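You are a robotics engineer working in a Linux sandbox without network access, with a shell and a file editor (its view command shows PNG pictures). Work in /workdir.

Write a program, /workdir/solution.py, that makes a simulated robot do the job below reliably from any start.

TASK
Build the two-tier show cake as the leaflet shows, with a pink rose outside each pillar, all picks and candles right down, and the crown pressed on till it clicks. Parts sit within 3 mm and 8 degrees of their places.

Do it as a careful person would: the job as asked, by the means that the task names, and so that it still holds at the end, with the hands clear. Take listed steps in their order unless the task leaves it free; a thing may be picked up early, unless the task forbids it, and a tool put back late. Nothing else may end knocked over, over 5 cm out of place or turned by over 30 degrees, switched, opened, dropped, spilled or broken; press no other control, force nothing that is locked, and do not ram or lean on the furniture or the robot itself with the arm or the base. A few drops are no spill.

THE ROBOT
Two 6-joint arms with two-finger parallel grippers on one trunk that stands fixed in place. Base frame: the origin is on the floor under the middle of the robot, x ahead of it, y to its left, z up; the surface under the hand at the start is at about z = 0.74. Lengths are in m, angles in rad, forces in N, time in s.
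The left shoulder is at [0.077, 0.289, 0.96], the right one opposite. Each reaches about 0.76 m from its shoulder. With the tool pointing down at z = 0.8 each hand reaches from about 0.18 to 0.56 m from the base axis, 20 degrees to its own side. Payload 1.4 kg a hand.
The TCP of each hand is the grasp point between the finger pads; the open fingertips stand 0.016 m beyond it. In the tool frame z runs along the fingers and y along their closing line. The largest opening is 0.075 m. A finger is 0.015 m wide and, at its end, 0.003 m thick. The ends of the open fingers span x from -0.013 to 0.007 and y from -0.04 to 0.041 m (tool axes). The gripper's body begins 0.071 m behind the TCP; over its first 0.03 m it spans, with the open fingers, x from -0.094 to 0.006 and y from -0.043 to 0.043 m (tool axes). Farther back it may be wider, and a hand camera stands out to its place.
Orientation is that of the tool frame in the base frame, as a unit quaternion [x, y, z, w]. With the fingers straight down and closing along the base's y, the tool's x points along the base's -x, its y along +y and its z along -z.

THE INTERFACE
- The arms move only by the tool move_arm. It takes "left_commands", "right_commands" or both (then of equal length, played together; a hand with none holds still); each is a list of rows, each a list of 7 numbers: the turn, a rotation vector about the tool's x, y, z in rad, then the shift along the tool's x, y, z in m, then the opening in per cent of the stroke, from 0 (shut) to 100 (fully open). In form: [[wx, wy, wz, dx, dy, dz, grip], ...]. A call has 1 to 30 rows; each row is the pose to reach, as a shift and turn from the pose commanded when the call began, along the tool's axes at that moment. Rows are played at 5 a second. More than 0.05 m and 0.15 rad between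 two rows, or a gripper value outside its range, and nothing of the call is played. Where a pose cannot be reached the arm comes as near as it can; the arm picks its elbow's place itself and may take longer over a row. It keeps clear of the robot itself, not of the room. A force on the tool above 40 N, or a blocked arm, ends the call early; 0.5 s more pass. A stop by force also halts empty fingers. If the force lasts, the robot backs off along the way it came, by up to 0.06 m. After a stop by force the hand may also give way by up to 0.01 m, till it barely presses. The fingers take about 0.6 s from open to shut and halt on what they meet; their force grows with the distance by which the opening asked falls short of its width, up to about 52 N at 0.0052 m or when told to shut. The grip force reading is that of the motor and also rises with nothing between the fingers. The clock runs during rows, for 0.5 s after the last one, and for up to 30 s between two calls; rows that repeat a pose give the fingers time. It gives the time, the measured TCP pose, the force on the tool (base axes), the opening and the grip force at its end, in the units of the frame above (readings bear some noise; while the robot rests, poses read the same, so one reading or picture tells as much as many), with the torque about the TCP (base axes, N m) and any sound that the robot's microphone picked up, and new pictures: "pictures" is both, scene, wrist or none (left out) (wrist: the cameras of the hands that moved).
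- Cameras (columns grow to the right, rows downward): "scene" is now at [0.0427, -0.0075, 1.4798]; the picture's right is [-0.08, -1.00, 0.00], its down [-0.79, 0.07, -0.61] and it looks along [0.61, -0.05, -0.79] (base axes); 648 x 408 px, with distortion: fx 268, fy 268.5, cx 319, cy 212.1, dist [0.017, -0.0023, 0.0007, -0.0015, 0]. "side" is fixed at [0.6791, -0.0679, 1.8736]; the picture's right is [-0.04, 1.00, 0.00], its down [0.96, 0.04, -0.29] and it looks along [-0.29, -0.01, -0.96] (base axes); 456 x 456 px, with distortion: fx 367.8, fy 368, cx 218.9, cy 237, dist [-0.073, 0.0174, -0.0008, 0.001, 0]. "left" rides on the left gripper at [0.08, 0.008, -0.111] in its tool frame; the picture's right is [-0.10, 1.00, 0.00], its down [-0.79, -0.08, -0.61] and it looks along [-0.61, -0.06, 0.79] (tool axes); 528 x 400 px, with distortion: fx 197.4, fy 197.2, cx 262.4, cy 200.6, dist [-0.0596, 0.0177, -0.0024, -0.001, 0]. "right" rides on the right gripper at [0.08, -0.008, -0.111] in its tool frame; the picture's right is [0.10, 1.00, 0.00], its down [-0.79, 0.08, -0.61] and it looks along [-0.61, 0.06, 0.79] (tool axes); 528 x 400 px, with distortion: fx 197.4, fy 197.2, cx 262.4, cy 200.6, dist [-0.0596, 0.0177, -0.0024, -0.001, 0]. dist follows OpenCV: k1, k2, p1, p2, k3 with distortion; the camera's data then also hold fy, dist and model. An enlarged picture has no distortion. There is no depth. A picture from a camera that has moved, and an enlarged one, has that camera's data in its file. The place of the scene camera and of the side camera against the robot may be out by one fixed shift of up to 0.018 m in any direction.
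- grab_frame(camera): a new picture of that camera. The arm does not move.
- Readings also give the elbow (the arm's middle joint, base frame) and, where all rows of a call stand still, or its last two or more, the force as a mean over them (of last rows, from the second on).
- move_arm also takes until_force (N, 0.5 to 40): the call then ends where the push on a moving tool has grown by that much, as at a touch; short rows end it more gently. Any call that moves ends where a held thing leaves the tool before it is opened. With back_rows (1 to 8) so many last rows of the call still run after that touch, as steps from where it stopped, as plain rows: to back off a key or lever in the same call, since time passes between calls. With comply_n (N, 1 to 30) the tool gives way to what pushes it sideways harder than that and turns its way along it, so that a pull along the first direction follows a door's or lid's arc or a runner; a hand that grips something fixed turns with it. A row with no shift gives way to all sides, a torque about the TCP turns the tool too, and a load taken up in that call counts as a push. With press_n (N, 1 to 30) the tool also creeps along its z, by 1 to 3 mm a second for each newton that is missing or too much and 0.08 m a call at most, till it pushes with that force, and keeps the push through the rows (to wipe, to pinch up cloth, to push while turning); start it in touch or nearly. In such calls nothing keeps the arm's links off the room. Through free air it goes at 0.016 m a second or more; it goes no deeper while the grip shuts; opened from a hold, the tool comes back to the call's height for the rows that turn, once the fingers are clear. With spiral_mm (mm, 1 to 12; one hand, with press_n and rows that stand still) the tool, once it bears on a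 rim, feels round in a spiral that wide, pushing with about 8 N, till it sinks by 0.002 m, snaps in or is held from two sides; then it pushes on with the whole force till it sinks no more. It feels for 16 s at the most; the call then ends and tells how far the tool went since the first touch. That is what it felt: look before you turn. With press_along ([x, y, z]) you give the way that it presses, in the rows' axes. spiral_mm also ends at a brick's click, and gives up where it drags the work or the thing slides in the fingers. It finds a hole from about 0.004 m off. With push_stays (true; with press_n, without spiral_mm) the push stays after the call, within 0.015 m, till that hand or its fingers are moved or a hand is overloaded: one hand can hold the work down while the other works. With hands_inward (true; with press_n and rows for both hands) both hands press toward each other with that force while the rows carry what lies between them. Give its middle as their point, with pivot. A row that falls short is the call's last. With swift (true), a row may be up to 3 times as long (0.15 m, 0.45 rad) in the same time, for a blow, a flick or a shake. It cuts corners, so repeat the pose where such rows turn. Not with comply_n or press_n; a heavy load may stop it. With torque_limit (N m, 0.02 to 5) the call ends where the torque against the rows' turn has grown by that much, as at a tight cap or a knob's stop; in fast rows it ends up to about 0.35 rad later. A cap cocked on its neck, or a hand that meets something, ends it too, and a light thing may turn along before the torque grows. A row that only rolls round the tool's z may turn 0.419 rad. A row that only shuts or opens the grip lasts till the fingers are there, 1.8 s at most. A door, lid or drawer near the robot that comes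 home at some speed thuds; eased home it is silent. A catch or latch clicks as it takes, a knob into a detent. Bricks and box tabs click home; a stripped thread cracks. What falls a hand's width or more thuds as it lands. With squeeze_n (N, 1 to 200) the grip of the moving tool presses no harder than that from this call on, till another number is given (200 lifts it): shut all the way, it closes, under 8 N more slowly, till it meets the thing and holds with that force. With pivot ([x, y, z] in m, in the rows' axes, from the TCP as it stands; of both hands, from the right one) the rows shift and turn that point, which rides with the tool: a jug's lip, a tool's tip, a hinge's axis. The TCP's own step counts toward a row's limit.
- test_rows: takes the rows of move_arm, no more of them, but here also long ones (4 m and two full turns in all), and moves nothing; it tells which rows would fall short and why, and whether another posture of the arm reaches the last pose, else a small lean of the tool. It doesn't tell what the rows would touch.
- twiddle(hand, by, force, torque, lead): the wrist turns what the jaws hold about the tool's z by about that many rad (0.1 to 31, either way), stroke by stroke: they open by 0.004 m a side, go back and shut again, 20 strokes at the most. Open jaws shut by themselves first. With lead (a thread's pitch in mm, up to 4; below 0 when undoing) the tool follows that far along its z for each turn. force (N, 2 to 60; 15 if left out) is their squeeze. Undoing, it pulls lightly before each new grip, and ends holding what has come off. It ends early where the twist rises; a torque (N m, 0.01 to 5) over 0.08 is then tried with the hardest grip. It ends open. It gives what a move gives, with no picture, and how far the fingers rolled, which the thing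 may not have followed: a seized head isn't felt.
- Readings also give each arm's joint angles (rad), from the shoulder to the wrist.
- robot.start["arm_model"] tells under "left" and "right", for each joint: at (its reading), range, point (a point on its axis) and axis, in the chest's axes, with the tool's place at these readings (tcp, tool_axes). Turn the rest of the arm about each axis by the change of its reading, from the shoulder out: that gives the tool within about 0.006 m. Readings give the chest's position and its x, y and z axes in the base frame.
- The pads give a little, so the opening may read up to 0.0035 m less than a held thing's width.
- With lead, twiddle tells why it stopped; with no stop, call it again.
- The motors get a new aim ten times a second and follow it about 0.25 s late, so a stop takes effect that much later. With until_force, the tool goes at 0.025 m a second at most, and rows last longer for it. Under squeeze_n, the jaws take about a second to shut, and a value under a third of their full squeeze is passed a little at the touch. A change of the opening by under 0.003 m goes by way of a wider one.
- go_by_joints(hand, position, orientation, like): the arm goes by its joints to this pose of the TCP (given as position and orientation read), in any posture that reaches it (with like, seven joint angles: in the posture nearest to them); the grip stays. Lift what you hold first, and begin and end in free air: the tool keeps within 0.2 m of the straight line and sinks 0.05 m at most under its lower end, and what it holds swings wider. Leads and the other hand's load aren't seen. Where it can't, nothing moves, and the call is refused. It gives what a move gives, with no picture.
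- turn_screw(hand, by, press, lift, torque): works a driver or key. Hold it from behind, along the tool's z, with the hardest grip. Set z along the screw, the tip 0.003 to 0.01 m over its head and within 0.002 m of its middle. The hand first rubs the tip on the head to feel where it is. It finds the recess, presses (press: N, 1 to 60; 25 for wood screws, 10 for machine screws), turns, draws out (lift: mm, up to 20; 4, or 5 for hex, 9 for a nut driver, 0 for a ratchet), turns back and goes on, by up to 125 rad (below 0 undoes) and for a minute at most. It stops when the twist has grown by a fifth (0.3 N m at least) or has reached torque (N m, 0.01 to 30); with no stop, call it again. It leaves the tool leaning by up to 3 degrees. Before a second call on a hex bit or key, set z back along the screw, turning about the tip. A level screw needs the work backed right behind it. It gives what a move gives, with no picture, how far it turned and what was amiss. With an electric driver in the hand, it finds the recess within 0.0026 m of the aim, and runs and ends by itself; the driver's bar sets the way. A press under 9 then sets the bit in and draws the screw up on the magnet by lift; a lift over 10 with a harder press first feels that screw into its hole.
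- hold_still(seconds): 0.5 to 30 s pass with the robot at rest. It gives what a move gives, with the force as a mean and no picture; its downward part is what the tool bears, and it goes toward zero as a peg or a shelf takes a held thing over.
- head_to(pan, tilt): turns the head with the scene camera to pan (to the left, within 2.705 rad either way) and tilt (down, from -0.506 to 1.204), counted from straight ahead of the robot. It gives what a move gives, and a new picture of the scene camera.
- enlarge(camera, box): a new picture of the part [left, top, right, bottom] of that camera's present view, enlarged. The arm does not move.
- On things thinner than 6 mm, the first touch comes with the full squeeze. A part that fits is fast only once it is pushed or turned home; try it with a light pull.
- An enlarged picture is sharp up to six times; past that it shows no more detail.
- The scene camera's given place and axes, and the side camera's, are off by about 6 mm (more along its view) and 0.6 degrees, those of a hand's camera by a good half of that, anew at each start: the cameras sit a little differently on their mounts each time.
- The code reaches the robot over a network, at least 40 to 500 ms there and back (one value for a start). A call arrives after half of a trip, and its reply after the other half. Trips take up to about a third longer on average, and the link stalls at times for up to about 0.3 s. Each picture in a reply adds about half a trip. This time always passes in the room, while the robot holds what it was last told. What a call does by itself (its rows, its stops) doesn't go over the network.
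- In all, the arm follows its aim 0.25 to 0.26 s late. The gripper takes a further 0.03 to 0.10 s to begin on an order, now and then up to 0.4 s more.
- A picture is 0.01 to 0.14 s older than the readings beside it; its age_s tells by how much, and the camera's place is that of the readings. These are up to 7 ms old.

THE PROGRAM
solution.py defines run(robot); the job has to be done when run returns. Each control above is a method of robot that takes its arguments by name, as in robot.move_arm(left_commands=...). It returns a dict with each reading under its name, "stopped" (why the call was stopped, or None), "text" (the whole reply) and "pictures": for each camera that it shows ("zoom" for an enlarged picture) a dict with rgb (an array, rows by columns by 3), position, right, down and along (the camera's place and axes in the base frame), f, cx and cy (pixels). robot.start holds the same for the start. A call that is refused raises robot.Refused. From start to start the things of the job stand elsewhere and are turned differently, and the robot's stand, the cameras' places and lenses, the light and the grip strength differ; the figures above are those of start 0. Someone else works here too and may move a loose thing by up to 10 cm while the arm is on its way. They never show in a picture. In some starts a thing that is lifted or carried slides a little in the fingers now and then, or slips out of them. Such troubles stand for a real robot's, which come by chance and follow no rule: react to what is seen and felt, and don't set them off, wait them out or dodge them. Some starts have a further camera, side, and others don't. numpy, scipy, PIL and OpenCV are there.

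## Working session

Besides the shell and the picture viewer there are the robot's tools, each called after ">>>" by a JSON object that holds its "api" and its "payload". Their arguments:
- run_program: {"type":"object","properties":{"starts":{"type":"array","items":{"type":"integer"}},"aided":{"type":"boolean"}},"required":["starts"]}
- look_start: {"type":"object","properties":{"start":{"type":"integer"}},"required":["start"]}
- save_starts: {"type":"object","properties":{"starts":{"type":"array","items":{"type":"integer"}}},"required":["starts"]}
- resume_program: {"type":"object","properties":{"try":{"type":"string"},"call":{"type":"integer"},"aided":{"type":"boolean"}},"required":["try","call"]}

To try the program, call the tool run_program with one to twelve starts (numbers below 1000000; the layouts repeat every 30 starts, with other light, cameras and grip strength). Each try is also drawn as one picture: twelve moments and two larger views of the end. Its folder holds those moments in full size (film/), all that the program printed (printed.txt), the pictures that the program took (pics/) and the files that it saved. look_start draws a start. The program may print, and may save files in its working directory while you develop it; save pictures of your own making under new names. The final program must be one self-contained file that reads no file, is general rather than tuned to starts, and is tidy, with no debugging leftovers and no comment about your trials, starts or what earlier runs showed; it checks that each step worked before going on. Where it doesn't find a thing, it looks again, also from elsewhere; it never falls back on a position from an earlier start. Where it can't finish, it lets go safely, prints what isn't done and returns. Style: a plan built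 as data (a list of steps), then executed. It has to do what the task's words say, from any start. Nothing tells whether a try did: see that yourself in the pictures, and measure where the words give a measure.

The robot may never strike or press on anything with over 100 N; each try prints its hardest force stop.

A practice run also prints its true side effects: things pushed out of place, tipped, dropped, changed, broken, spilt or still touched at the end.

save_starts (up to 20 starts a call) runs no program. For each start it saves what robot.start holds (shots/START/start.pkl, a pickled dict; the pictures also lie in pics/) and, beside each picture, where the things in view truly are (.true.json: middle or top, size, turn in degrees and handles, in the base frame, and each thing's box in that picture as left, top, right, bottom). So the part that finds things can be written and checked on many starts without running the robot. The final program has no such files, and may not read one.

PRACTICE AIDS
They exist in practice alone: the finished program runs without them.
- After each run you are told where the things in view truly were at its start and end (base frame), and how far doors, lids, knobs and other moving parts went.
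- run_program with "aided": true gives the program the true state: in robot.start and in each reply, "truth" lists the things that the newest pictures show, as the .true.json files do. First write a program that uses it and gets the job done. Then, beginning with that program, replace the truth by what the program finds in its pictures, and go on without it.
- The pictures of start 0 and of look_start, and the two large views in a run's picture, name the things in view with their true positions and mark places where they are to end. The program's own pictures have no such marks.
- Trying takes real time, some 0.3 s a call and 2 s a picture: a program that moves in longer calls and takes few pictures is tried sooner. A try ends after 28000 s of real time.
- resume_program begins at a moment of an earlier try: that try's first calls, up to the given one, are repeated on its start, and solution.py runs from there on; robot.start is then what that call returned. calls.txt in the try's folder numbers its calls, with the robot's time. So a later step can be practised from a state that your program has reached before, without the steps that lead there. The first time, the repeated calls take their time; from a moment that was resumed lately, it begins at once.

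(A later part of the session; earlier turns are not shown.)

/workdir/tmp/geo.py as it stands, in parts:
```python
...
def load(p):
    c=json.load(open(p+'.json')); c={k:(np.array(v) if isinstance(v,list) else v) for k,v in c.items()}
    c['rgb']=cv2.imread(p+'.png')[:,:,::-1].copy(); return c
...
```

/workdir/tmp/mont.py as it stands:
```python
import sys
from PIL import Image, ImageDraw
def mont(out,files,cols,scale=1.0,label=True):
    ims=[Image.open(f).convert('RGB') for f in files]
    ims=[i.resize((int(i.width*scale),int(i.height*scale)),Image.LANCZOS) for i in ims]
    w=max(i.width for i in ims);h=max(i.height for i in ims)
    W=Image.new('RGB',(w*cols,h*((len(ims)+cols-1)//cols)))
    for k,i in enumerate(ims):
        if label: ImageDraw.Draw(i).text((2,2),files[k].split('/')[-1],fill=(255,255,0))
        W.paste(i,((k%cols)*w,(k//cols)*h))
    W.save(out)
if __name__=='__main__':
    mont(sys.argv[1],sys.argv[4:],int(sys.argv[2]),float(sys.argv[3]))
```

>>> {"api": "run_program", "payload": {"starts": [0]}}

```text
start 0: the program ran to its end; ended at 46 s after 46 calls; force stops 0; side effects: none; picture: runs/004_start0/film.png
truly, at the start (base frame, m): lower cake tier middle [0.486, -0.009, 0.773], turned -91.0 degrees; pink sugar rose middle [0.358, 0.32, 0.774], turned -82.0 degrees; yellow sugar rose middle [0.367, 0.262, 0.774], turned -82.0 degrees; yellow sugar rose middle [0.375, 0.205, 0.774], turned -82.0 degrees; pink sugar rose middle [0.416, 0.328, 0.774], turned -82.0 degrees; yellow sugar rose middle [0.424, 0.27, 0.774], turned -82.0 degrees; yellow sugar rose middle [0.432, 0.213, 0.774], turned -82.0 degrees; pink sugar rose middle [0.473, 0.336, 0.774], turned -82.0 degrees; yellow sugar rose middle [0.481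, 0.279, 0.774], turned -82.0 degrees; yellow sugar rose middle [0.49, 0.221, 0.774], turned -82.0 degrees; cake pillar middle [0.531, 0.344, 0.785], turned -82.0 degrees; cake pillar middle [0.539, 0.287, 0.785], turned -82.0 degrees; cake pillar middle [0.547, 0.229, 0.785], turned -82.0 degrees; upper cake tier middle [0.51, -0.355, 0.804], turned -100.0 degrees; blue cake candle middle [0.364, -0.263, 0.778], turned -100.0 degrees; blue cake candle middle [0.357, -0.307, 0.778], turned -100.0 degrees
truly, at the end (base frame, m): lower cake tier middle [0.486, -0.009, 0.773], turned -91.0 degrees; pink sugar rose middle [0.358, 0.32, 0.774], turned -82.0 degrees; yellow sugar rose middle [0.367, 0.262, 0.774], turned -82.0 degrees; yellow sugar rose middle [0.375, 0.205, 0.774], turned -82.0 degrees; pink sugar rose middle [0.416, 0.328, 0.774], turned -82.0 degrees; yellow sugar rose middle [0.424, 0.27, 0.774], turned -82.0 degrees; yellow sugar rose middle [0.432, 0.213, 0.774], turned -82.0 degrees; pink sugar rose middle [0.473, 0.336, 0.774], turned -82.0 degrees; yellow sugar rose middle [0.481, 0.279, 0.774], turned -82.0 degrees; yellow sugar rose middle [0.49, 0.221, 0.774], turned -82.0 degrees; cake pillar middle [0.531, 0.344, 0.785], turned -82.0 degrees; cake pillar middle [0.539, 0.287, 0.785], turned -82.0 degrees; cake pillar middle [0.547, 0.229, 0.785], turned -82.0 degrees; upper cake tier middle [0.51, -0.355, 0.804], turned -100.0 degrees; blue cake candle middle [0.364, -0.263, 0.778], turned -100.0 degrees; blue cake candle middle [0.357, -0.307, 0.778], turned -100.0 degrees
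ft t 5.4 cmd [ 0.486 -0.009  0.86 ] err [-69.5  49.   28. ] rot [-0.2  0.3 -0.1] F [7.5, -4.0, 0.3] w 0.0753 0.1 None []
left t 6.6 cmd [ 0.56  -0.009  0.86 ] err [-111.6   46.3   33.5] rot [-0.8 -0.7  0. ] F [-2.5, 2.0, -0.1] w 0.0753 0.1 None []
left t 9.0 cmd [ 0.41  -0.009  0.86 ] err [-111.9   49.    29.5] rot [-0.3  0.2  0. ] F [1.3, -1.2, -0.6] w 0.0753 0.1 None []
left t 10.9 cmd [0.486 0.07  0.86 ] err [-111.2   47.2   30.9] rot [-0.7 -0.7  0.1] F [-0.7, 0.3, -0.5] w 0.0753 0.1 None []
left t 13.3 cmd [ 0.486 -0.08   0.86 ] err [-111.2   47.    34.3] rot [-1.  -0.5 -0.1] F [-0.8, 0.7, -0.6] w 0.0753 0.1 None []
left t 15.7 cmd [ 0.486 -0.009  0.86 ] err [-113.4   46.7   28.7] rot [-0.1 -0.1 -0. ] F [1.8, -1.0, -0.3] w 0.0753 0.1 None []
left t 19.1 cmd [ 0.486 -0.009  0.86 ] err [-113.3   48.    28.2] rot [-0.3 -0.2 -0.2] F [0.3, -0.3, -0.3] w 0.0753 0.1 None []
left t 21.4 cmd [ 0.486 -0.009  0.86 ] err [-112.7   48.2   28.9] rot [-0.5  0.1  0.2] F [1.1, -1.7, 0.3] w 0.0753 0.0 None []
left t 23.6 cmd [ 0.486 -0.009  0.86 ] err [-113.3   47.7   32.1] rot [-0.6 -1.6 -0. ] F [-0.4, -0.6, 0.7] w 0.0753 0.1 None []
left t 25.4 cmd [ 0.486 -0.009  0.86 ] err [-113.6   49.2   27.9] rot [-0.8 -0.5  0. ] F [1.0, -0.5, -0.9] w 0.0753 0.0 None []
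left t 26.9 cmd [ 0.486 -0.009  0.92 ] err [-114.6   50.3   25.9] rot [-0.7 -0.3  0. ] F [-2.2, 2.4, -2.7] w 0.0753 0.1 None []
left t 30.1 cmd [0.54  0.287 0.9  ] err [-113.7   50.2   27.5] rot [-0.2 -1.3  0. ] F [-1.3, -0.2, -0.2] w 0.0753 0.0 None []
left t 31.9 cmd [0.54  0.287 0.86 ] err [-113.2   50.2   30.2] rot [-0.3 -1.1  0. ] F [0.7, -0.3, 0.3] w 0.0753 0.0 None []
left t 34.4 cmd [0.367 0.262 0.86 ] err [-114.1   50.    24.3] rot [-0.5 -0.5  0. ] F [0.9, 0.4, -0.2] w 0.0753 0.1 None []
left t 36.3 cmd [0.367 0.262 0.84 ] err [-113.8   49.1   26.5] rot [-0.7 -1.1  0.1] F [-1.1, -0.6, 0.2] w 0.0002 40.2 None []
left t 39.3 cmd [0.25 0.47 1.  ] err [-118.6   50.2   19.7] rot [ 0.  -0.3  0.2] F [-0.7, -3.8, -3.0] w 0.075 0.1 None []
right t 41.1 cmd [ 0.38 -0.33  0.95] err [-0.9 -2.3  0. ] rot [-0.2 -0.1  0.1] F [-3.3, 0.7, -1.6] w 0.0749 0.0 None []
right t 42.7 cmd [ 0.38 -0.33  0.86] err [ 0.4 -1.9  3. ] rot [-0.2 -0.1  0.1] F [-0.9, -0.4, 0.7] w 0.0749 0.0 None []
right t 44.2 cmd [ 0.38 -0.33  0.93] err [-1.5 -1.8 -2.5] rot [-0.3  0.6  0. ] F [-1.4, -0.3, -1.4] w 0.0749 0.2 None []
right t 45.9 cmd [ 0.51  -0.355  0.91 ] err [-1.4  1.3  0.8] rot [-0.5 -1.  -0.1] F [1.2, -0.4, 0.0] w 0.0749 0.0 None []
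```

```bash
cd /workdir; head -5 runs/004_start0/printed.txt; ls runs/004_start0; python3 -c "
import pickle
L=pickle.load(open('runs/004_start0/log.pkl','rb'))
for e in L[:3]: print(e['read']['text'])
"
```

```text
right t 2.3 cmd [ 0.22 -0.33  0.98] err [ 0.8 -2.  -0.7] rot [-0.5 -0.1  0. ] F [-2.9, 0.4, -2.0] w 0.0749 0.1 None []
left t 3.9 cmd [ 0.486 -0.009  0.9  ] err [-68.5  48.5  34.2] rot [-0.7 -0.3 -0.2] F [-5.2, 3.3, -1.9] w 0.0753 0.1 None []
left t 5.4 cmd [ 0.486 -0.009  0.86 ] err [-69.5  49.   28. ] rot [-0.2  0.3 -0.1] F [7.5, -4.0, 0.3] w 0.0753 0.1 None []
left t 6.6 cmd [ 0.56  -0.009  0.86 ] err [-111.6   46.3   33.5] rot [-0.8 -0.7  0. ] F [-2.5, 2.0, -0.1] w 0.0753 0.1 None []
left t 9.0 cmd [ 0.41  -0.009  0.86 ] err [-111.9   49.    29.5] rot [-0.3  0.2  0. ] F [1.3, -1.2, -0.6] w 0.0753 0.1 None []
calls.txt
film
film.png
log.pkl
pics
printed.txt
solution.py
time: 3.9
left_position: [0.4175, 0.0395, 0.9342]
left_orientation: [0.002, 1.0, -0.006, 0.003]
left_ft_force: [-5.2, 3.3, -1.9]
left_moment: [-0.01, -0.06, 0.01]
left_gripper_width: 0.0753
left_finger_force: 0.1
left_joint angles: [0.572, 0.916, 0.0, 0.679, 1.534, 1.564, 0.571]
left_elbow: [0.2535, 0.1742, 1.1207]
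left hand out of reach, approached as far as the arm can: row 5 (row 5: joint 4 at its end (1 is at the shoulder); short by 0.007 m and 0.0 rad)
right_position: [0.2211, -0.3319, 0.9792]
right_orientation: [0.0, 1.0, -0.004, 0.002]
right_ft_force: [-0.3, 0.2, 0.9]
right_moment: [-0.04, -0.01, -0.01]
right_gripper_width: 0.0749
right_finger_force: 0.1
right_joint angles: [-0.148, -0.251, 0.0, 2.047, 1.342, 1.58, -0.147]
right_elbow: [0.0147, -0.2938, 1.2127]
left joints allow a turn about the tool's z of: [0.0, -1.396]
chest position: [0.0, 0.0001, 0.96]
chest axes: [[1.0, 0.0, 0.0], [0.0, 1.0, 0.0], [0.0, 0.0, 1.0]]
head pan, tilt: [-0.086, 0.918]
time: 5.4
left_position: [0.4165, 0.04, 0.888]
left_orientation: [0.001, 1.0, -0.002, -0.003]
left_ft_force: [7.5, -4.0, 0.3]
left_mean force: [3.52, -1.99, -0.03]
left_moment: [0.04, 0.04, 0.01]
left_gripper_width: 0.0753
left_finger_force: 0.1
left_joint angles: [0.574, 0.894, 0.0, 0.906, 1.344, 1.566, 0.572]
left_elbow: [0.2455, 0.1777, 1.1245]
right_position: [0.221, -0.332, 0.9791]
right_orientation: [0.0, 1.0, -0.004, 0.002]
right_ft_force: [0.5, -0.7, -0.8]
right_mean force: [0.3, 0.4, -0.25]
right_moment: [-0.05, -0.03, -0.02]
right_gripper_width: 0.0749
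right_finger_force: 0.1
right_joint angles: [-0.148, -0.251, 0.0, 2.047, 1.342, 1.58, -0.147]
right_elbow: [0.0147, -0.2938, 1.2127]
left joints allow a turn about the tool's z of: [2.618, -1.396]
chest position: [0.0, 0.0001, 0.96]
chest axes: [[1.0, 0.0, 0.0], [0.0, 1.0, 0.0], [0.0, 0.0, 1.0]]
head pan, tilt: [-0.086, 0.918]
time: 6.6
left_position: [0.4484, 0.0373, 0.8935]
left_orientation: [0.0, 1.0, -0.007, 0.006]
left_ft_force: [-2.5, 2.0, -0.1]
left_moment: [-0.02, -0.03, 0.02]
left_gripper_width: 0.0753
left_finger_force: 0.1
left_joint angles: [0.545, 1.1, 0.0, 0.494, 1.529, 1.566, 0.545]
left_elbow: [0.2797, 0.1675, 1.0815]
left hand out of reach, approached as far as the arm can: row 2 (row 2: joint 4 at its end (1 is at the shoulder); short by 0.018 m and 0.0 rad)
right_position: [0.221, -0.3319, 0.9791]
right_orientation: [0.0, 1.0, -0.004, 0.002]
right_ft_force: [0.7, -0.5, -0.6]
right_moment: [-0.03, 0.03, 0.01]
right_gripper_width: 0.0749
right_finger_force: 0.0
right_joint angles: [-0.148, -0.251, 0.0, 2.047, 1.342, 1.578, -0.147]
right_elbow: [0.0147, -0.2938, 1.2127]
left joints allow a turn about the tool's z of: [0.0, -1.396]
chest position: [0.0, 0.0001, 0.96]
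chest axes: [[1.0, 0.0, 0.0], [0.0, 1.0, 0.0], [0.0, 0.0, 1.0]]
head pan, tilt: [-0.086, 0.918]
```

View /workdir/runs/004_start0/film.png

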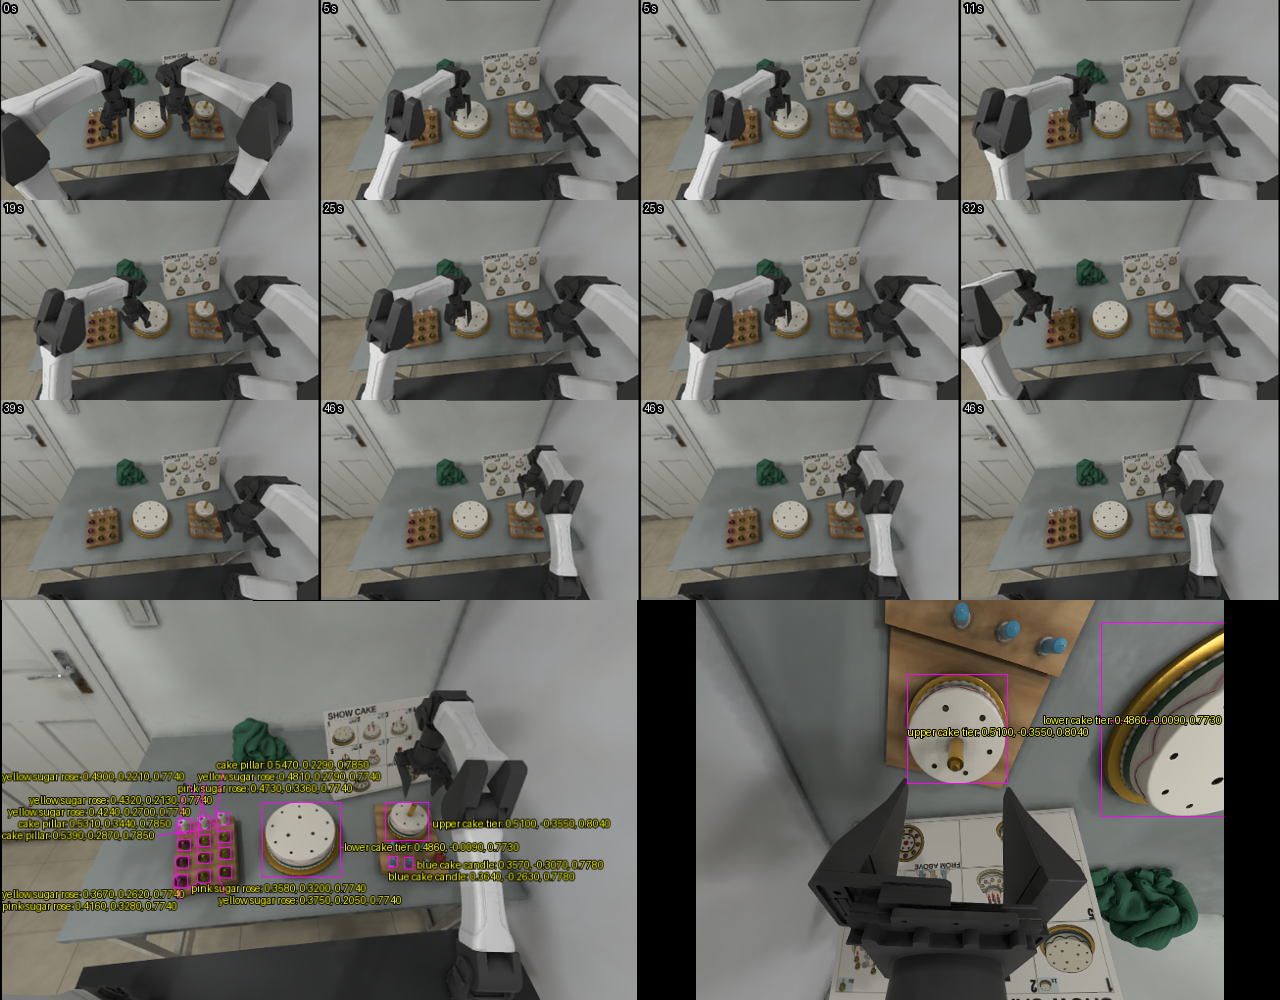

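```bash
cd /workdir; ls runs/004_start0/pics/*.png | tr '\n' ' '; P=runs/004_start0/pics; python3 tmp/mont.py tmp/a.png 4 0.9 $(ls $P/*.png | tail -n +5 | head -12); python3 tmp/mont.py tmp/b.png 4 0.9 $(ls $P/*.png | tail -12)
```

```text
runs/004_start0/pics/000_left.png runs/004_start0/pics/000_right.png runs/004_start0/pics/000_scene.png runs/004_start0/pics/000_side.png runs/004_start0/pics/003_zoom.png runs/004_start0/pics/006_zoom.png runs/004_start0/pics/008_zoom.png runs/004_start0/pics/010_zoom.png runs/004_start0/pics/013_zoom.png runs/004_start0/pics/015_zoom.png runs/004_start0/pics/017_zoom.png runs/004_start0/pics/020_zoom.png runs/004_start0/pics/022_zoom.png runs/004_start0/pics/024_zoom.png runs/004_start0/pics/027_zoom.png runs/004_start0/pics/028_left.png runs/004_start0/pics/031_left.png runs/004_start0/pics/032_zoom.png runs/004_start0/pics/035_left.png runs/004_start0/pics/036_zoom.png runs/004_start0/pics/038_left.png runs/004_start0/pics/039_zoom.png runs/004_start0/pics/041_left.png runs/004_start0/pics/042_zoom.png runs/004_start0/pics/047_right.png runs/004_start0/pics/048_zoom.png runs/004_start0/pics/052_right.png runs/004_start0/pics/053_zoom.png 
```

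View /workdir/tmp/b.png

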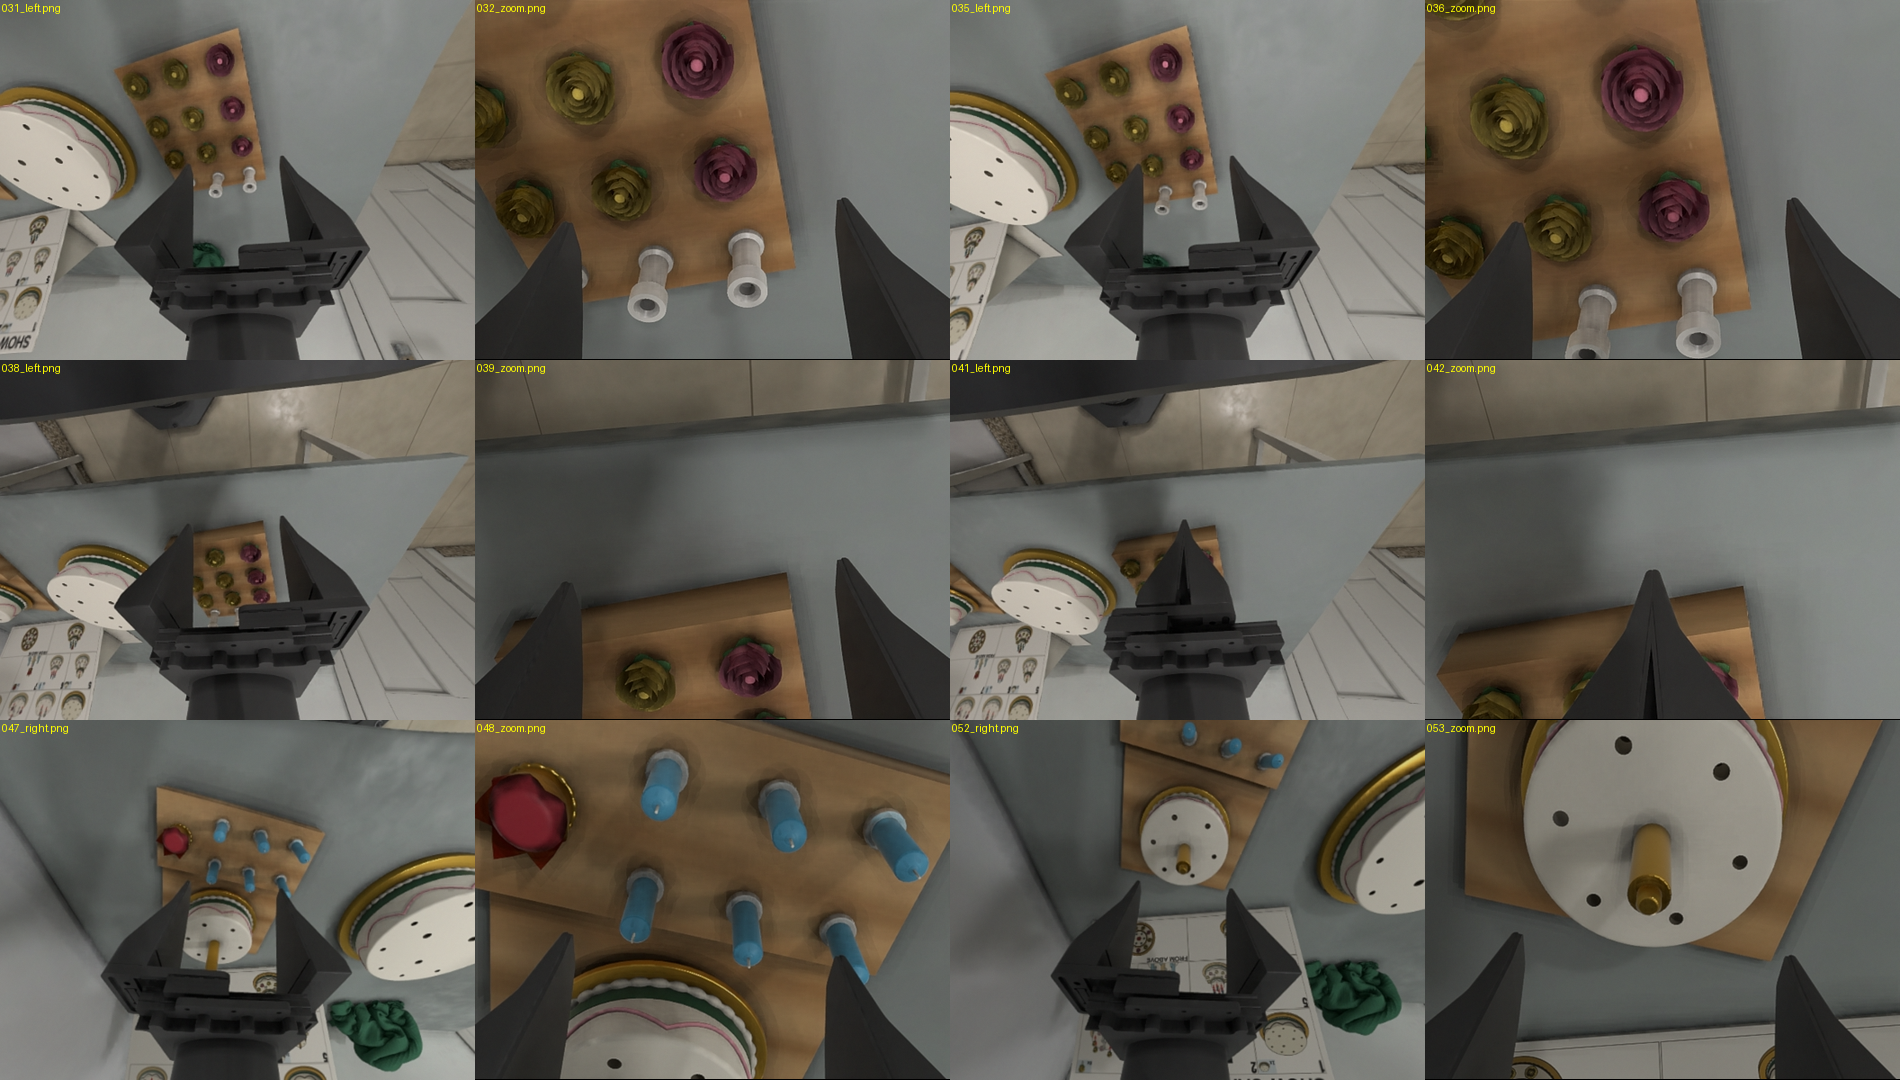

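```bash
cd /workdir; cat > tmp/kin.py <<'E'
import pickle,numpy as np
from scipy.spatial.transform import Rotation as Rot
np.set_printoptions(precision=4,suppress=True,linewidth=200)
DOWN=Rot.from_quat([0,1,0,0])
def down(yaw=0,pitch=0,roll=0):
    return Rot.from_euler('z',yaw,degrees=True)*Rot.from_euler('y',-pitch,degrees=True)*Rot.from_euler('x',roll,degrees=True)*DOWN
def rod(a,t):
    K=np.array([[0,-a[2],a[1]],[a[2],0,-a[0]],[-a[1],a[0],0]]);return np.eye(3)+np.sin(t)*K+(1-np.cos(t))*K@K
class Kin:
    def __init__(s,start,h):
        m=start['arm_model'][h];J=[0,1,3,4,5,6]
        s.at=np.array(m['at'])[J];s.rg=np.array(m['range'])[J];s.pt=np.array(m['point'])[J]+start['chest position'];s.ax=np.array(m['axis'])[J]
        s.ax/=np.linalg.norm(s.ax,axis=1)[:,None]
        s.tcp=np.array(m['tcp'])+start['chest position'];s.R=Rot.from_matrix(np.array(m['tool_axes']).T).as_matrix()
    def fk(s,q,jac=False):
        R=np.eye(3);t=np.zeros(3);A=[];P=[]
        for i in range(6):
            A.append(R@s.ax[i]);P.append(R@s.pt[i]+t)
            r=rod(s.ax[i],q[i]-s.at[i]);t=t+R@(s.pt[i]-r@s.pt[i]);R=R@r
        p=R@s.tcp+t;R=R@s.R
        if jac:
            A=np.array(A);P=np.array(P);return p,R,np.vstack([np.cross(A,p-P).T,A.T]),P
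        return p,R
    def ik(s,p,R,q0=None,margin=0.0):
        q=s.at.copy() if q0 is None else q0.copy()
        for it in range(60):
            pp,RR,J,_=s.fk(q,True)
            e=np.r_[p-pp,0.2*Rot.from_matrix(R@RR.T).as_rotvec()];J=J*np.array([1,1,1,.2,.2,.2])[:,None]
            if np.linalg.norm(e)<2e-4: return q
            dq=np.linalg.solve(J.T@J+1e-5*np.eye(6),J.T@e);dq*=min(1,0.4/np.abs(dq).max())
            q=np.clip(q+dq,s.rg[:,0]+margin,s.rg[:,1]-margin)
        return None
if __name__=='__main__':
    s=pickle.load(open('shots/0/start.pkl','rb'));K=Kin(s,'left')
    L=pickle.load(open('runs/004_start0/log.pkl','rb'))
    for e in L[:14:3]:
        r=e['read'];q=np.array(r['left_joint angles'])[[0,1,3,4,5,6]];p,R=K.fk(q);print(p-r['left_position'],np.degrees((Rot.from_matrix(R)*Rot.from_quat(r['left_orientation']).inv()).as_rotvec()))
    for z in [0.83,0.87,0.95,1.0]:
        print('z',z,'max reach (from base axis); columns yaw',[0,30,60,90,115])
        for pitch in [-45,-30,-15,0,10,20,30,35,40,45,50,60,70]:
            row=[]
            for yaw in [0,30,60,90,115]:
                lo,hi=0.36,0.8;q=K.ik(np.array([0.06+lo,0.3,z]),down(yaw,pitch).as_matrix(),np.array([0,.3,1.4,1.3,1.57,yaw/57.]),0.05)
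                if q is None: row.append(0);continue
                for k in range(8):
                    m=(lo+hi)/2;qq=K.ik(np.array([0.06+m,0.3,z]),down(yaw,pitch).as_matrix(),q,0.05)
                    if qq is None: hi=m
                    else: lo=m
                row.append(lo)
            print(pitch,np.round(row,3))
E
python3 tmp/kin.py
```

```text
[0.0006 0.0006 0.0001] [-0.0331 -0.0604  0.1747]
[-0.0001  0.0002 -0.0002] [0.03   0.0004 0.0048]
[-0.      0.0001 -0.0002] [0.0032 0.0611 0.0768]
[0.     0.0003 0.0003] [ 0.0112 -0.0415 -0.0499]
[-0.0001  0.0004  0.0003] [-0.0341 -0.073   0.0577]
z 0.83 max reach (from base axis); columns yaw [0, 30, 60, 90, 115]
-45 [0.    0.    0.    0.484 0.594]
-30 [0.    0.    0.403 0.504 0.582]
-15 [0.401 0.417 0.458 0.515 0.563]
0 [0.479 0.484 0.499 0.522 0.54 ]
10 [0.522 0.522 0.522 0.522 0.518]
20 [0.565 0.559 0.544 0.52  0.   ]
30 [0.608 0.597 0.563 0.515 0.   ]
35 [0.63  0.614 0.573 0.511 0.   ]
40 [0.65  0.633 0.583 0.506 0.   ]
45 [0.669 0.65  0.592 0.498 0.   ]
50 [0.688 0.668 0.602 0.487 0.   ]
60 [0.721 0.697 0.621 0.    0.   ]
70 [0.747 0.721 0.64  0.    0.   ]
z 0.87 max reach (from base axis); columns yaw [0, 30, 60, 90, 115]
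-45 [0.    0.    0.    0.468 0.59 ]
-30 [0.    0.    0.377 0.491 0.575]
-15 [0.377 0.393 0.437 0.501 0.554]
0 [0.465 0.47  0.484 0.506 0.525]
10 [0.511 0.511 0.51  0.506 0.499]
20 [0.554 0.549 0.532 0.503 0.   ]
30 [0.599 0.587 0.552 0.498 0.   ]
35 [0.62  0.606 0.563 0.492 0.   ]
40 [0.642 0.625 0.573 0.485 0.   ]
45 [0.663 0.644 0.583 0.477 0.   ]
50 [0.681 0.661 0.594 0.463 0.   ]
60 [0.718 0.693 0.614 0.    0.   ]
70 [0.745 0.719 0.637 0.    0.   ]
z 0.95 max reach (from base axis); columns yaw [0, 30, 60, 90, 115]
-45 [0.    0.    0.    0.398 0.571]
-30 [0.    0.    0.    0.432 0.547]
-15 [0.    0.    0.36  0.444 0.513]
0 [0.406 0.412 0.427 0.448 0.468]
10 [0.472 0.47  0.463 0.446 0.427]
20 [0.522 0.516 0.494 0.441 0.   ]
30 [0.568 0.556 0.52  0.429 0.   ]
35 [0.592 0.577 0.532 0.418 0.   ]
40 [0.614 0.597 0.544 0.405 0.   ]
45 [0.638 0.618 0.556 0.381 0.   ]
50 [0.659 0.637 0.566 0.    0.   ]
60 [0.7   0.675 0.592 0.    0.   ]
70 [0.733 0.707 0.62  0.    0.   ]
z 1.0 max reach (from base axis); columns yaw [0, 30, 60, 90, 115]
-45 [0.    0.    0.    0.    0.551]
-30 [0.    0.    0.    0.    0.513]
-15 [0.    0.    0.    0.369 0.463]
0 [0.    0.    0.    0.374 0.393]
10 [0.425 0.42  0.405 0.369 0.   ]
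20 [0.492 0.482 0.446 0.    0.   ]
30 [0.542 0.528 0.484 0.    0.   ]
35 [0.566 0.551 0.499 0.    0.   ]
40 [0.59  0.571 0.515 0.    0.   ]
45 [0.614 0.594 0.528 0.    0.   ]
50 [0.638 0.614 0.542 0.    0.   ]
60 [0.681 0.656 0.57  0.    0.   ]
70 [0.719 0.692 0.601 0.    0.   ]
```

```bash
cd /workdir; cat > dev/base.py <<'E'
import numpy as np, pickle, cv2
from scipy.spatial.transform import Rotation as Rot
np.set_printoptions(precision=4,suppress=True,linewidth=200)
DOWN=Rot.from_quat([0,1,0,0])
def down(yaw=0,pitch=0,roll=0):
    return Rot.from_euler('z',yaw,degrees=True)*Rot.from_euler('y',-pitch,degrees=True)*Rot.from_euler('x',roll,degrees=True)*DOWN
def az(h,p): return np.degrees(np.arctan2(p[1]-(0.3 if h=='left' else -0.3),p[0]-0.06))
class Arm:
    def __init__(s,robot,h):
        s.robot=robot;s.h=h;s.r=robot.start
        s.p=np.array(s.r[h+'_position']);s.R=Rot.from_quat(s.r[h+'_orientation']);s.g=100 if s.r[h+'_gripper_width']>0.07 else 0
    def mp(s): return np.array(s.r[s.h+'_position'])
    def mR(s): return Rot.from_quat(s.r[s.h+'_orientation'])
    def go(s,p=None,R=None,g=None,step=0.03,hold=0,n=None,quiet=False,**kw):
        p=s.p if p is None else np.array(p,float);R=s.R if R is None else R
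        g=s.g if g is None else g
        d=s.R.inv().apply(p-s.p);w=(s.R.inv()*R).as_rotvec()
        n=n or int(max(1,np.ceil(np.linalg.norm(d)/step),np.ceil(np.linalg.norm(w)/0.12)))
        rows=[[*(w*(i+1)/n),*(d*(i+1)/n),g] for i in range(n)]
        rows+=[rows[-1]]*hold
        s.r=s.robot.move_arm(**{s.h+'_commands':[[float(x) for x in r] for r in rows]},**kw)
        s.p,s.R,s.g=p,R,g
        if not quiet: s.show()
        if s.r['stopped'] or 'out of reach' in s.r['text']: s.p,s.R=s.mp(),s.mR()
        return s.r
    def show(s):
        r=s.r;h=s.h
        extra=[l for l in r['text'].split('\n') if not l.startswith(('left_','right_','chest','head','time','left joints','right joints'))]
        print(h,'t',r['time'],'cmd',s.p,'err',((s.mp()-s.p)*1e3).round(1),'rot',np.degrees((s.mR()*s.R.inv()).as_rotvec()).round(1),'F',r[h+'_ft_force'],'w',r[h+'_gripper_width'],r[h+'_finger_force'],r['stopped'],extra)
LOG=[]
def snap(robot,arm,tag,box=None,cam=None):
    cam=cam or arm.h
    r=robot.grab_frame(camera=cam) if box is None else robot.enlarge(camera=cam,box=[int(b) for b in box])
    pic=r['pictures']['zoom' if box is not None else cam]
    LOG.append(dict(tag=tag,pic=pic,read={k:v for k,v in arm.r.items() if k not in('pictures',)},own={k:v for k,v in r.items() if k not in('pictures',)},cmd=(arm.p.copy(),arm.R.as_quat())))
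    return pic
def dump(name='log.pkl'): pickle.dump(LOG,open(name,'wb'))
def truth(robot,name): return [t for t in robot.start['truth'] if name in t['name']]
def campose(arm):
    sg=1 if arm.h=='left' else -1
    Rt=arm.mR().as_matrix()
    r=np.array([-0.1*sg,1,0]);a=np.array([-0.61,-0.06*sg,0.79]);r/=np.linalg.norm(r);a-=r*(a@r);a/=np.linalg.norm(a)
    return arm.mp()+Rt@np.array([0.08,0.008*sg,-0.111]),Rt@np.array([r,np.cross(a,r),a]).T
def boxof(arm,pts,pad=12):
    c=arm.robot.start['pictures'][arm.h];t,Rc=campose(arm)
    X=(np.array(pts)-t)@Rc;uv=X[:,:2]/X[:,2:]*c['f']+[c['cx'],c['cy']]
    H,W=c['rgb'].shape[:2]
    return [max(0,uv[:,0].min()-pad),max(0,uv[:,1].min()-pad),min(W,uv[:,0].max()+pad),min(H,uv[:,1].max()+pad)]
E
cat > dev/e2.py <<'E'
def run(robot):
    L=Arm(robot,'left');R=Arm(robot,'right')
    c=np.array(truth(robot,'lower')[0]['centre']);c[2]=0.806
    ring=[c+0.095*np.array([np.cos(a),np.sin(a),0]) for a in np.arange(0,6.28,0.5)]
    R.go([0.22,-0.33,0.98],down())
    for A,sg in((L,1),(R,-1)):
        h=A.h
        for i,(d,yaw,pitch) in enumerate([([-.03,.03,.09],0,35),([0,0,.06],0,35),([0.05,-.03,.06],0,35),([0.05,-.03,.06],0,45),([0.07,-.05,.06],0,45),([0.07,-.05,.06],25,45),([0.07,-.05,.06],-25,45),([0.0,-.08,.06],0,35),([0.06,.06,.06],0,35),([-0.05,.0,.06],0,10),([-0.05,.0,.06],40,10),([-0.05,.0,.06],-40,10),([-0.05,.0,.06],0,25),([0,0,.15],0,40),([0,0,.1],0,35),([0,0,.06],0,35),([0,0,.04],0,35),([0,0,.06],0,35)]):
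            p=c+np.array(d)*[1,sg,1]
            A.go(p,down(az(h,p)+yaw,pitch),hold=1)
            snap(robot,A,h+'cake%d'%i,boxof(A,ring))
        A.go(c+[-.03,.03*sg,.12])
        if h=='left': A.go([0.25,0.47,1.0],down())
    # side view of the left gripper from the right camera
    R.go([0.40,-0.12,0.95],down(75,45))
    L.go([0.42,0.12,0.95],down(0,0))
    snap(robot,R,'grip');snap(robot,R,'gripz',[130,120,400,330])
    snap(robot,L,'scene',[150,60,400,300],'scene')
    L.go([0.42,0.12,0.95],down(0,40))
    snap(robot,R,'grip');snap(robot,R,'gripz',[130,120,400,330])
    snap(robot,L,'scene',[150,60,400,300],'scene')
    dump()
E
cat dev/base.py dev/e2.py > solution.py
```

```text
(no output)
```

>>> {"api": "run_program", "payload": {"starts": [0,7], "aided": true}}

```text
start 0: the program ran to its end; ended at 84 s after 85 calls; force stops 0; side effects: none; picture: runs/005_start0/film.png
truly, at the start (base frame, m): lower cake tier middle [0.486, -0.009, 0.773], turned -91.0 degrees; pink sugar rose middle [0.358, 0.32, 0.774], turned -82.0 degrees; yellow sugar rose middle [0.367, 0.262, 0.774], turned -82.0 degrees; yellow sugar rose middle [0.375, 0.205, 0.774], turned -82.0 degrees; pink sugar rose middle [0.416, 0.328, 0.774], turned -82.0 degrees; yellow sugar rose middle [0.424, 0.27, 0.774], turned -82.0 degrees; yellow sugar rose middle [0.432, 0.213, 0.774], turned -82.0 degrees; pink sugar rose middle [0.473, 0.336, 0.774], turned -82.0 degrees; yellow sugar rose middle [0.481, 0.279, 0.774], turned -82.0 degrees; yellow sugar rose middle [0.49, 0.221, 0.774], turned -82.0 degrees; cake pillar middle [0.531, 0.344, 0.785], turned -82.0 degrees; cake pillar middle [0.539, 0.287, 0.785], turned -82.0 degrees; cake pillar middle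 [0.547, 0.229, 0.785], turned -82.0 degrees; upper cake tier middle [0.51, -0.355, 0.804], turned -100.0 degrees; blue cake candle middle [0.364, -0.263, 0.778], turned -100.0 degrees; blue cake candle middle [0.357, -0.307, 0.778], turned -100.0 degrees
truly, at the end (base frame, m): lower cake tier middle [0.486, -0.009, 0.773], turned -91.0 degrees; pink sugar rose middle [0.358, 0.32, 0.774], turned -82.0 degrees; yellow sugar rose middle [0.367, 0.262, 0.774], turned -82.0 degrees; yellow sugar rose middle [0.375, 0.205, 0.774], turned -82.0 degrees; pink sugar rose middle [0.416, 0.328, 0.774], turned -82.0 degrees; yellow sugar rose middle [0.424, 0.27, 0.774], turned -82.0 degrees; yellow sugar rose middle [0.432, 0.213, 0.774], turned -82.0 degrees; pink sugar rose middle [0.473, 0.336, 0.774], turned -82.0 degrees; yellow sugar rose middle [0.481, 0.279, 0.774], turned -82.0 degrees; yellow sugar rose middle [0.49, 0.221, 0.774], turned -82.0 degrees; cake pillar middle [0.531, 0.344, 0.785], turned -82.0 degrees; cake pillar middle [0.539, 0.287, 0.785], turned -82.0 degrees; cake pillar middle [0.547, 0.229, 0.785], turned -82.0 degrees; upper cake tier middle [0.51, -0.355, 0.804], turned -100.0 degrees; blue cake candle middle [0.364, -0.263, 0.778], turned -100.0 degrees; blue cake candle middle [0.357, -0.307, 0.778], turned -100.0 degrees
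0.009  0.866] err [-0.8 -2.1  2.1] rot [ 0.1  0.1 -0.2] F [-1.8, -0.9, 0.0] w 0.0749 0.1 None []
right t 46.5 cmd [0.536 0.021 0.866] err [-0.4  0.   3.2] rot [ 0.3 -0.3  0.1] F [-1.6, -0.5, 0.9] w 0.0749 0.1 None []
right t 47.9 cmd [0.536 0.021 0.866] err [-0.3  0.2 -3.7] rot [-0.3  0.4 -0.1] F [2.2, 0.0, 0.8] w 0.0749 0.1 None []
right t 49.1 cmd [0.556 0.041 0.866] err [ 1.4 -1.1  5.9] rot [ 0.4 -0.7 -0.3] F [2.2, 1.5, 0.0] w 0.0749 0.1 None []
right t 50.9 cmd [0.556 0.041 0.866] err [-0.7  0.6  3.7] rot [ 0.2 -0.4 -0.1] F [1.5, 1.1, 0.6] w 0.0749 0.0 None []
right t 53.5 cmd [0.556 0.041 0.866] err [ 0.6 -0.6  3.3] rot [ 0.2 -0.1  0.1] F [-5.8, -5.1, -0.6] w 0.0749 0.1 None []
right t 55.4 cmd [0.486 0.071 0.866] err [-0.2 -2.3 -5. ] rot [-0.2  0.3 -0.5] F [0.5, 0.0, -0.3] w 0.0749 0.1 None []
right t 57.6 cmd [ 0.546 -0.069  0.866] err [-1.   0.3 -4.3] rot [-0.5  0.3  0.1] F [0.4, 1.1, -1.5] w 0.0749 0.0 None []
right t 59.6 cmd [ 0.436 -0.009  0.866] err [ 0.1 -0.6  2.7] rot [ 0.1 -0.3 -0. ] F [-1.7, -1.4, -0.4] w 0.0749 0.0 None []
right t 61.7 cmd [ 0.436 -0.009  0.866] err [ 0.2 -1.6 -2.1] rot [-0.   0.1 -0.2] F [0.2, 0.7, 0.6] w 0.0749 0.1 None []
right t 65.1 cmd [ 0.436 -0.009  0.866] err [-1.5  1.8 -1.4] rot [0.2 0.4 0.5] F [0.7, -0.5, 0.1] w 0.0749 0.1 None []
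right t 67.5 cmd [ 0.436 -0.009  0.866] err [ 0.3 -1.2 -2.8] rot [-0.5  0.2 -0.2] F [0.8, 0.9, -0.5] w 0.0749 0.1 None []
right t 69.3 cmd [ 0.486 -0.009  0.956] err [-0.8 -0.6 -5.5] rot [-0.5  0.6 -0. ] F [-0.7, -0.9, -2.1] w 0.0749 0.0 None []
right t 70.6 cmd [ 0.486 -0.009  0.906] err [-0.4  0.5  2.2] rot [ 0.1 -0.1 -0. ] F [-0.2, -0.5, 0.0] w 0.0749 0.1 None []
right t 72.0 cmd [ 0.486 -0.009  0.866] err [-0.9  1.9  2.9] rot [ 0.1 -0.2  0. ] F [-3.0, -2.2, 0.6] w 0.0749 0.1 None []
right t 73.2 cmd [ 0.486 -0.009  0.846] err [0.3 0.6 2.4] rot [ 0.1 -0.1 -0. ] F [2.5, 1.7, -0.4] w 0.0749 0.0 None []
right t 74.3 cmd [ 0.486 -0.009  0.866] err [-2.  -0.5 -6.3] rot [-0.4  0.6 -0. ] F [0.6, 0.0, -0.9] w 0.0749 0.1 None []
right t 75.7 cmd [ 0.456 -0.039  0.926] err [ 1.4  1.5 -1.3] rot [-0.  -0.1 -0.2] F [1.5, 1.7, 0.4] w 0.0749 0.1 None []
right t 77.7 cmd [ 0.4  -0.12  0.95] err [ 1.1  0.9 -1.1] rot [ 0.1 -0.2 -0.4] F [2.6, 1.1, 0.3] w 0.0749 0.0 None []
left t 81.2 cmd [0.42 0.12 0.95] err [-1.9 -1.4  0.3] rot [-1.1  0.   0. ] F [-4.9, 3.0, -1.3] w 0.0753 0.0 None []
left t 83.5 cmd [0.42 0.12 0.95] err [ 0.7  0.3 -1.5] rot [-0.1  0.5  0.2] F [3.0, -2.4, 0.6] w 0.0753 0.1 None []

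start 7: the program ran to its end; ended at 77 s after 85 calls; force stops 0; side effects: none; picture: runs/005_start7/film.png
truly, at the start (base frame, m): lower cake tier middle [0.542, 0.012, 0.773], turned -90.0 degrees; pink sugar rose middle [0.355, 0.318, 0.774], turned -88.0 degrees; yellow sugar rose middle [0.357, 0.26, 0.774], turned -88.0 degrees; yellow sugar rose middle [0.359, 0.202, 0.774], turned -88.0 degrees; pink sugar rose middle [0.413, 0.32, 0.774], turned -88.0 degrees; yellow sugar rose middle [0.415, 0.262, 0.774], turned -88.0 degrees; yellow sugar rose middle [0.417, 0.204, 0.774], turned -88.0 degrees; pink sugar rose middle [0.471, 0.322, 0.774], turned -88.0 degrees; yellow sugar rose middle [0.473, 0.264, 0.774], turned -88.0 degrees; yellow sugar rose middle [0.475, 0.206, 0.774], turned -88.0 degrees; cake pillar middle [0.529, 0.324, 0.785], turned -88.0 degrees; cake pillar middle [0.531, 0.266, 0.785], turned -88.0 degrees; cake pillar middle [0.533, 0.208, 0.785], turned -88.0 degrees; upper cake tier middle [0.547, -0.35, 0.804], turned -108.0 degrees; blue cake candle middle [0.416, -0.238, 0.778], turned -108.0 degrees; blue cake candle middle [0.403, -0.28, 0.778], turned -108.0 degrees
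truly, at the end (base frame, m): lower cake tier middle [0.542, 0.012, 0.773], turned -90.0 degrees; pink sugar rose middle [0.355, 0.318, 0.774], turned -88.0 degrees; yellow sugar rose middle [0.357, 0.26, 0.774], turned -88.0 degrees; yellow sugar rose middle [0.359, 0.202, 0.774], turned -88.0 degrees; pink sugar rose middle [0.413, 0.32, 0.774], turned -88.0 degrees; yellow sugar rose middle [0.415, 0.262, 0.774], turned -88.0 degrees; yellow sugar rose middle [0.417, 0.204, 0.774], turned -88.0 degrees; pink sugar rose middle [0.471, 0.322, 0.774], turned -88.0 degrees; yellow sugar rose middle [0.473, 0.264, 0.774], turned -88.0 degrees; yellow sugar rose middle [0.475, 0.206, 0.774], turned -88.0 degrees; cake pillar middle [0.529, 0.324, 0.785], turned -88.0 degrees; cake pillar middle [0.531, 0.266, 0.785], turned -88.0 degrees; cake pillar middle [0.533, 0.208, 0.785], turned -88.0 degrees; upper cake tier middle [0.547, -0.35, 0.804], turned -108.0 degrees; blue cake candle middle [0.416, -0.238, 0.778], turned -108.0 degrees; blue cake candle middle [0.403, -0.28, 0.778], turned -108.0 degrees
cmd [0.612 0.062 0.866] err [-0.  -1.7  2.6] rot [ 0.5 -0.5  7.2] F [-0.1, -1.0, 0.3] w 0.0749 0.0 None ['right hand out of reach, approached as far as the arm can: row 6 (row 6: the arm is stretched; short by 0.002 m and 0.122 rad)']
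right t 52.5 cmd [0.542 0.092 0.866] err [ 0.1 -1.3 -3.6] rot [-0.2  0.4 -0.5] F [-1.0, -1.4, 1.4] w 0.0749 0.1 None []
right t 54.7 cmd [ 0.602 -0.048  0.866] err [ -4.8  -0.9 -12.7] rot [-0.9  1.3 -0. ] F [-5.1, -1.4, -0.3] w 0.0749 0.0 None []
right t 56.4 cmd [0.492 0.012 0.866] err [ 38.6 -23.6  -4.8] rot [ 4.5 -7.7 -4. ] F [-2.8, -2.3, 0.8] w 0.0749 0.1 None ["right hand out of reach, approached as far as the arm can: row 4 (row 4: the arm can't take that pose from this posture; short by 0.022 m and 0.087 rad)"]
right t 57.6 cmd [0.492 0.012 0.866] err [ 33.2 -21.6  -4.7] rot [  6.3  -5.3 -38.2] F [-0.2, -0.6, 0.9] w 0.0749 0.0 None ["right hand out of reach, approached as far as the arm can: row 2 (row 2: the arm can't take that pose from this posture; short by 0.006 m and 0.105 rad)"]
right t 58.9 cmd [0.492 0.012 0.866] err [ 25.3 -20.7  -9. ] rot [ 1.3 -6.4 35.9] F [1.6, 1.1, -0.8] w 0.0749 0.1 None ["right hand out of reach, approached as far as the arm can: row 2 (row 2: the arm can't take that pose from this posture; short by 0.005 m and 0.105 rad)"]
right t 60.3 cmd [0.492 0.012 0.866] err [ 0.5  0.2 -0.2] rot [-0.1  0.1  0.1] F [1.6, 1.2, 0.0] w 0.0749 0.0 None []
right t 62.0 cmd [0.542 0.012 0.956] err [-2.1  1.3 -4.5] rot [-0.6  0.3  0.3] F [-1.3, -1.1, -0.8] w 0.0749 0.0 None []
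right t 63.4 cmd [0.542 0.012 0.906] err [-1.7  2.6  5.2] rot [-0.  -0.5  0.4] F [-2.0, -0.4, 0.6] w 0.0749 0.1 None []
right t 64.7 cmd [0.542 0.012 0.866] err [-1.3  3.4  6.9] rot [ 0.  -0.6  0.4] F [0.0, 0.2, 0.9] w 0.0749 0.0 None []
right t 65.9 cmd [0.542 0.012 0.846] err [-1.1  3.3  6.1] rot [-0.  -0.5  0.4] F [0.8, -0.2, 0.1] w 0.0749 0.1 None []
right t 67.0 cmd [0.542 0.012 0.866] err [-2.8  2.2 -5.7] rot [-0.5  0.4  0.5] F [0.4, 0.6, -1.4] w 0.0749 0.1 None []
right t 68.5 cmd [ 0.512 -0.018  0.926] err [ 0.6  4.2 -1.2] rot [-0.2 -0.4  0.2] F [-3.9, -1.0, -0.5] w 0.0749 0.0 None []
right t 70.5 cmd [ 0.4  -0.12  0.95] err [1.1 3.3 1.4] rot [-0.  -0.6  0.1] F [4.5, 0.4, 0.3] w 0.0749 0.0 None []
left t 73.9 cmd [0.42 0.12 0.95] err [ 0.5 -2.   3.5] rot [-1.1 -0.3 -0.5] F [-7.1, 3.5, -2.2] w 0.0754 0.0 None []
left t 76.3 cmd [0.42 0.12 0.95] err [ 0.1 -0.3  1.1] rot [-0.5  0.3 -0.2] F [4.3, -1.0, 1.6] w 0.0754 0.1 None []
```

```bash
cd /workdir; ls runs
```

```text
003_start0
004_start0
005_start0
005_start7
```

```bash
cd /workdir; P=runs/005_start0/pics; python3 tmp/mont.py tmp/a.png 4 0.8 $(ls $P/*.png | tail -n +5 | head -16); python3 tmp/mont.py tmp/b.png 3 1.0 $(ls $P/*.png | tail -6)
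```

```text
(no output)
```

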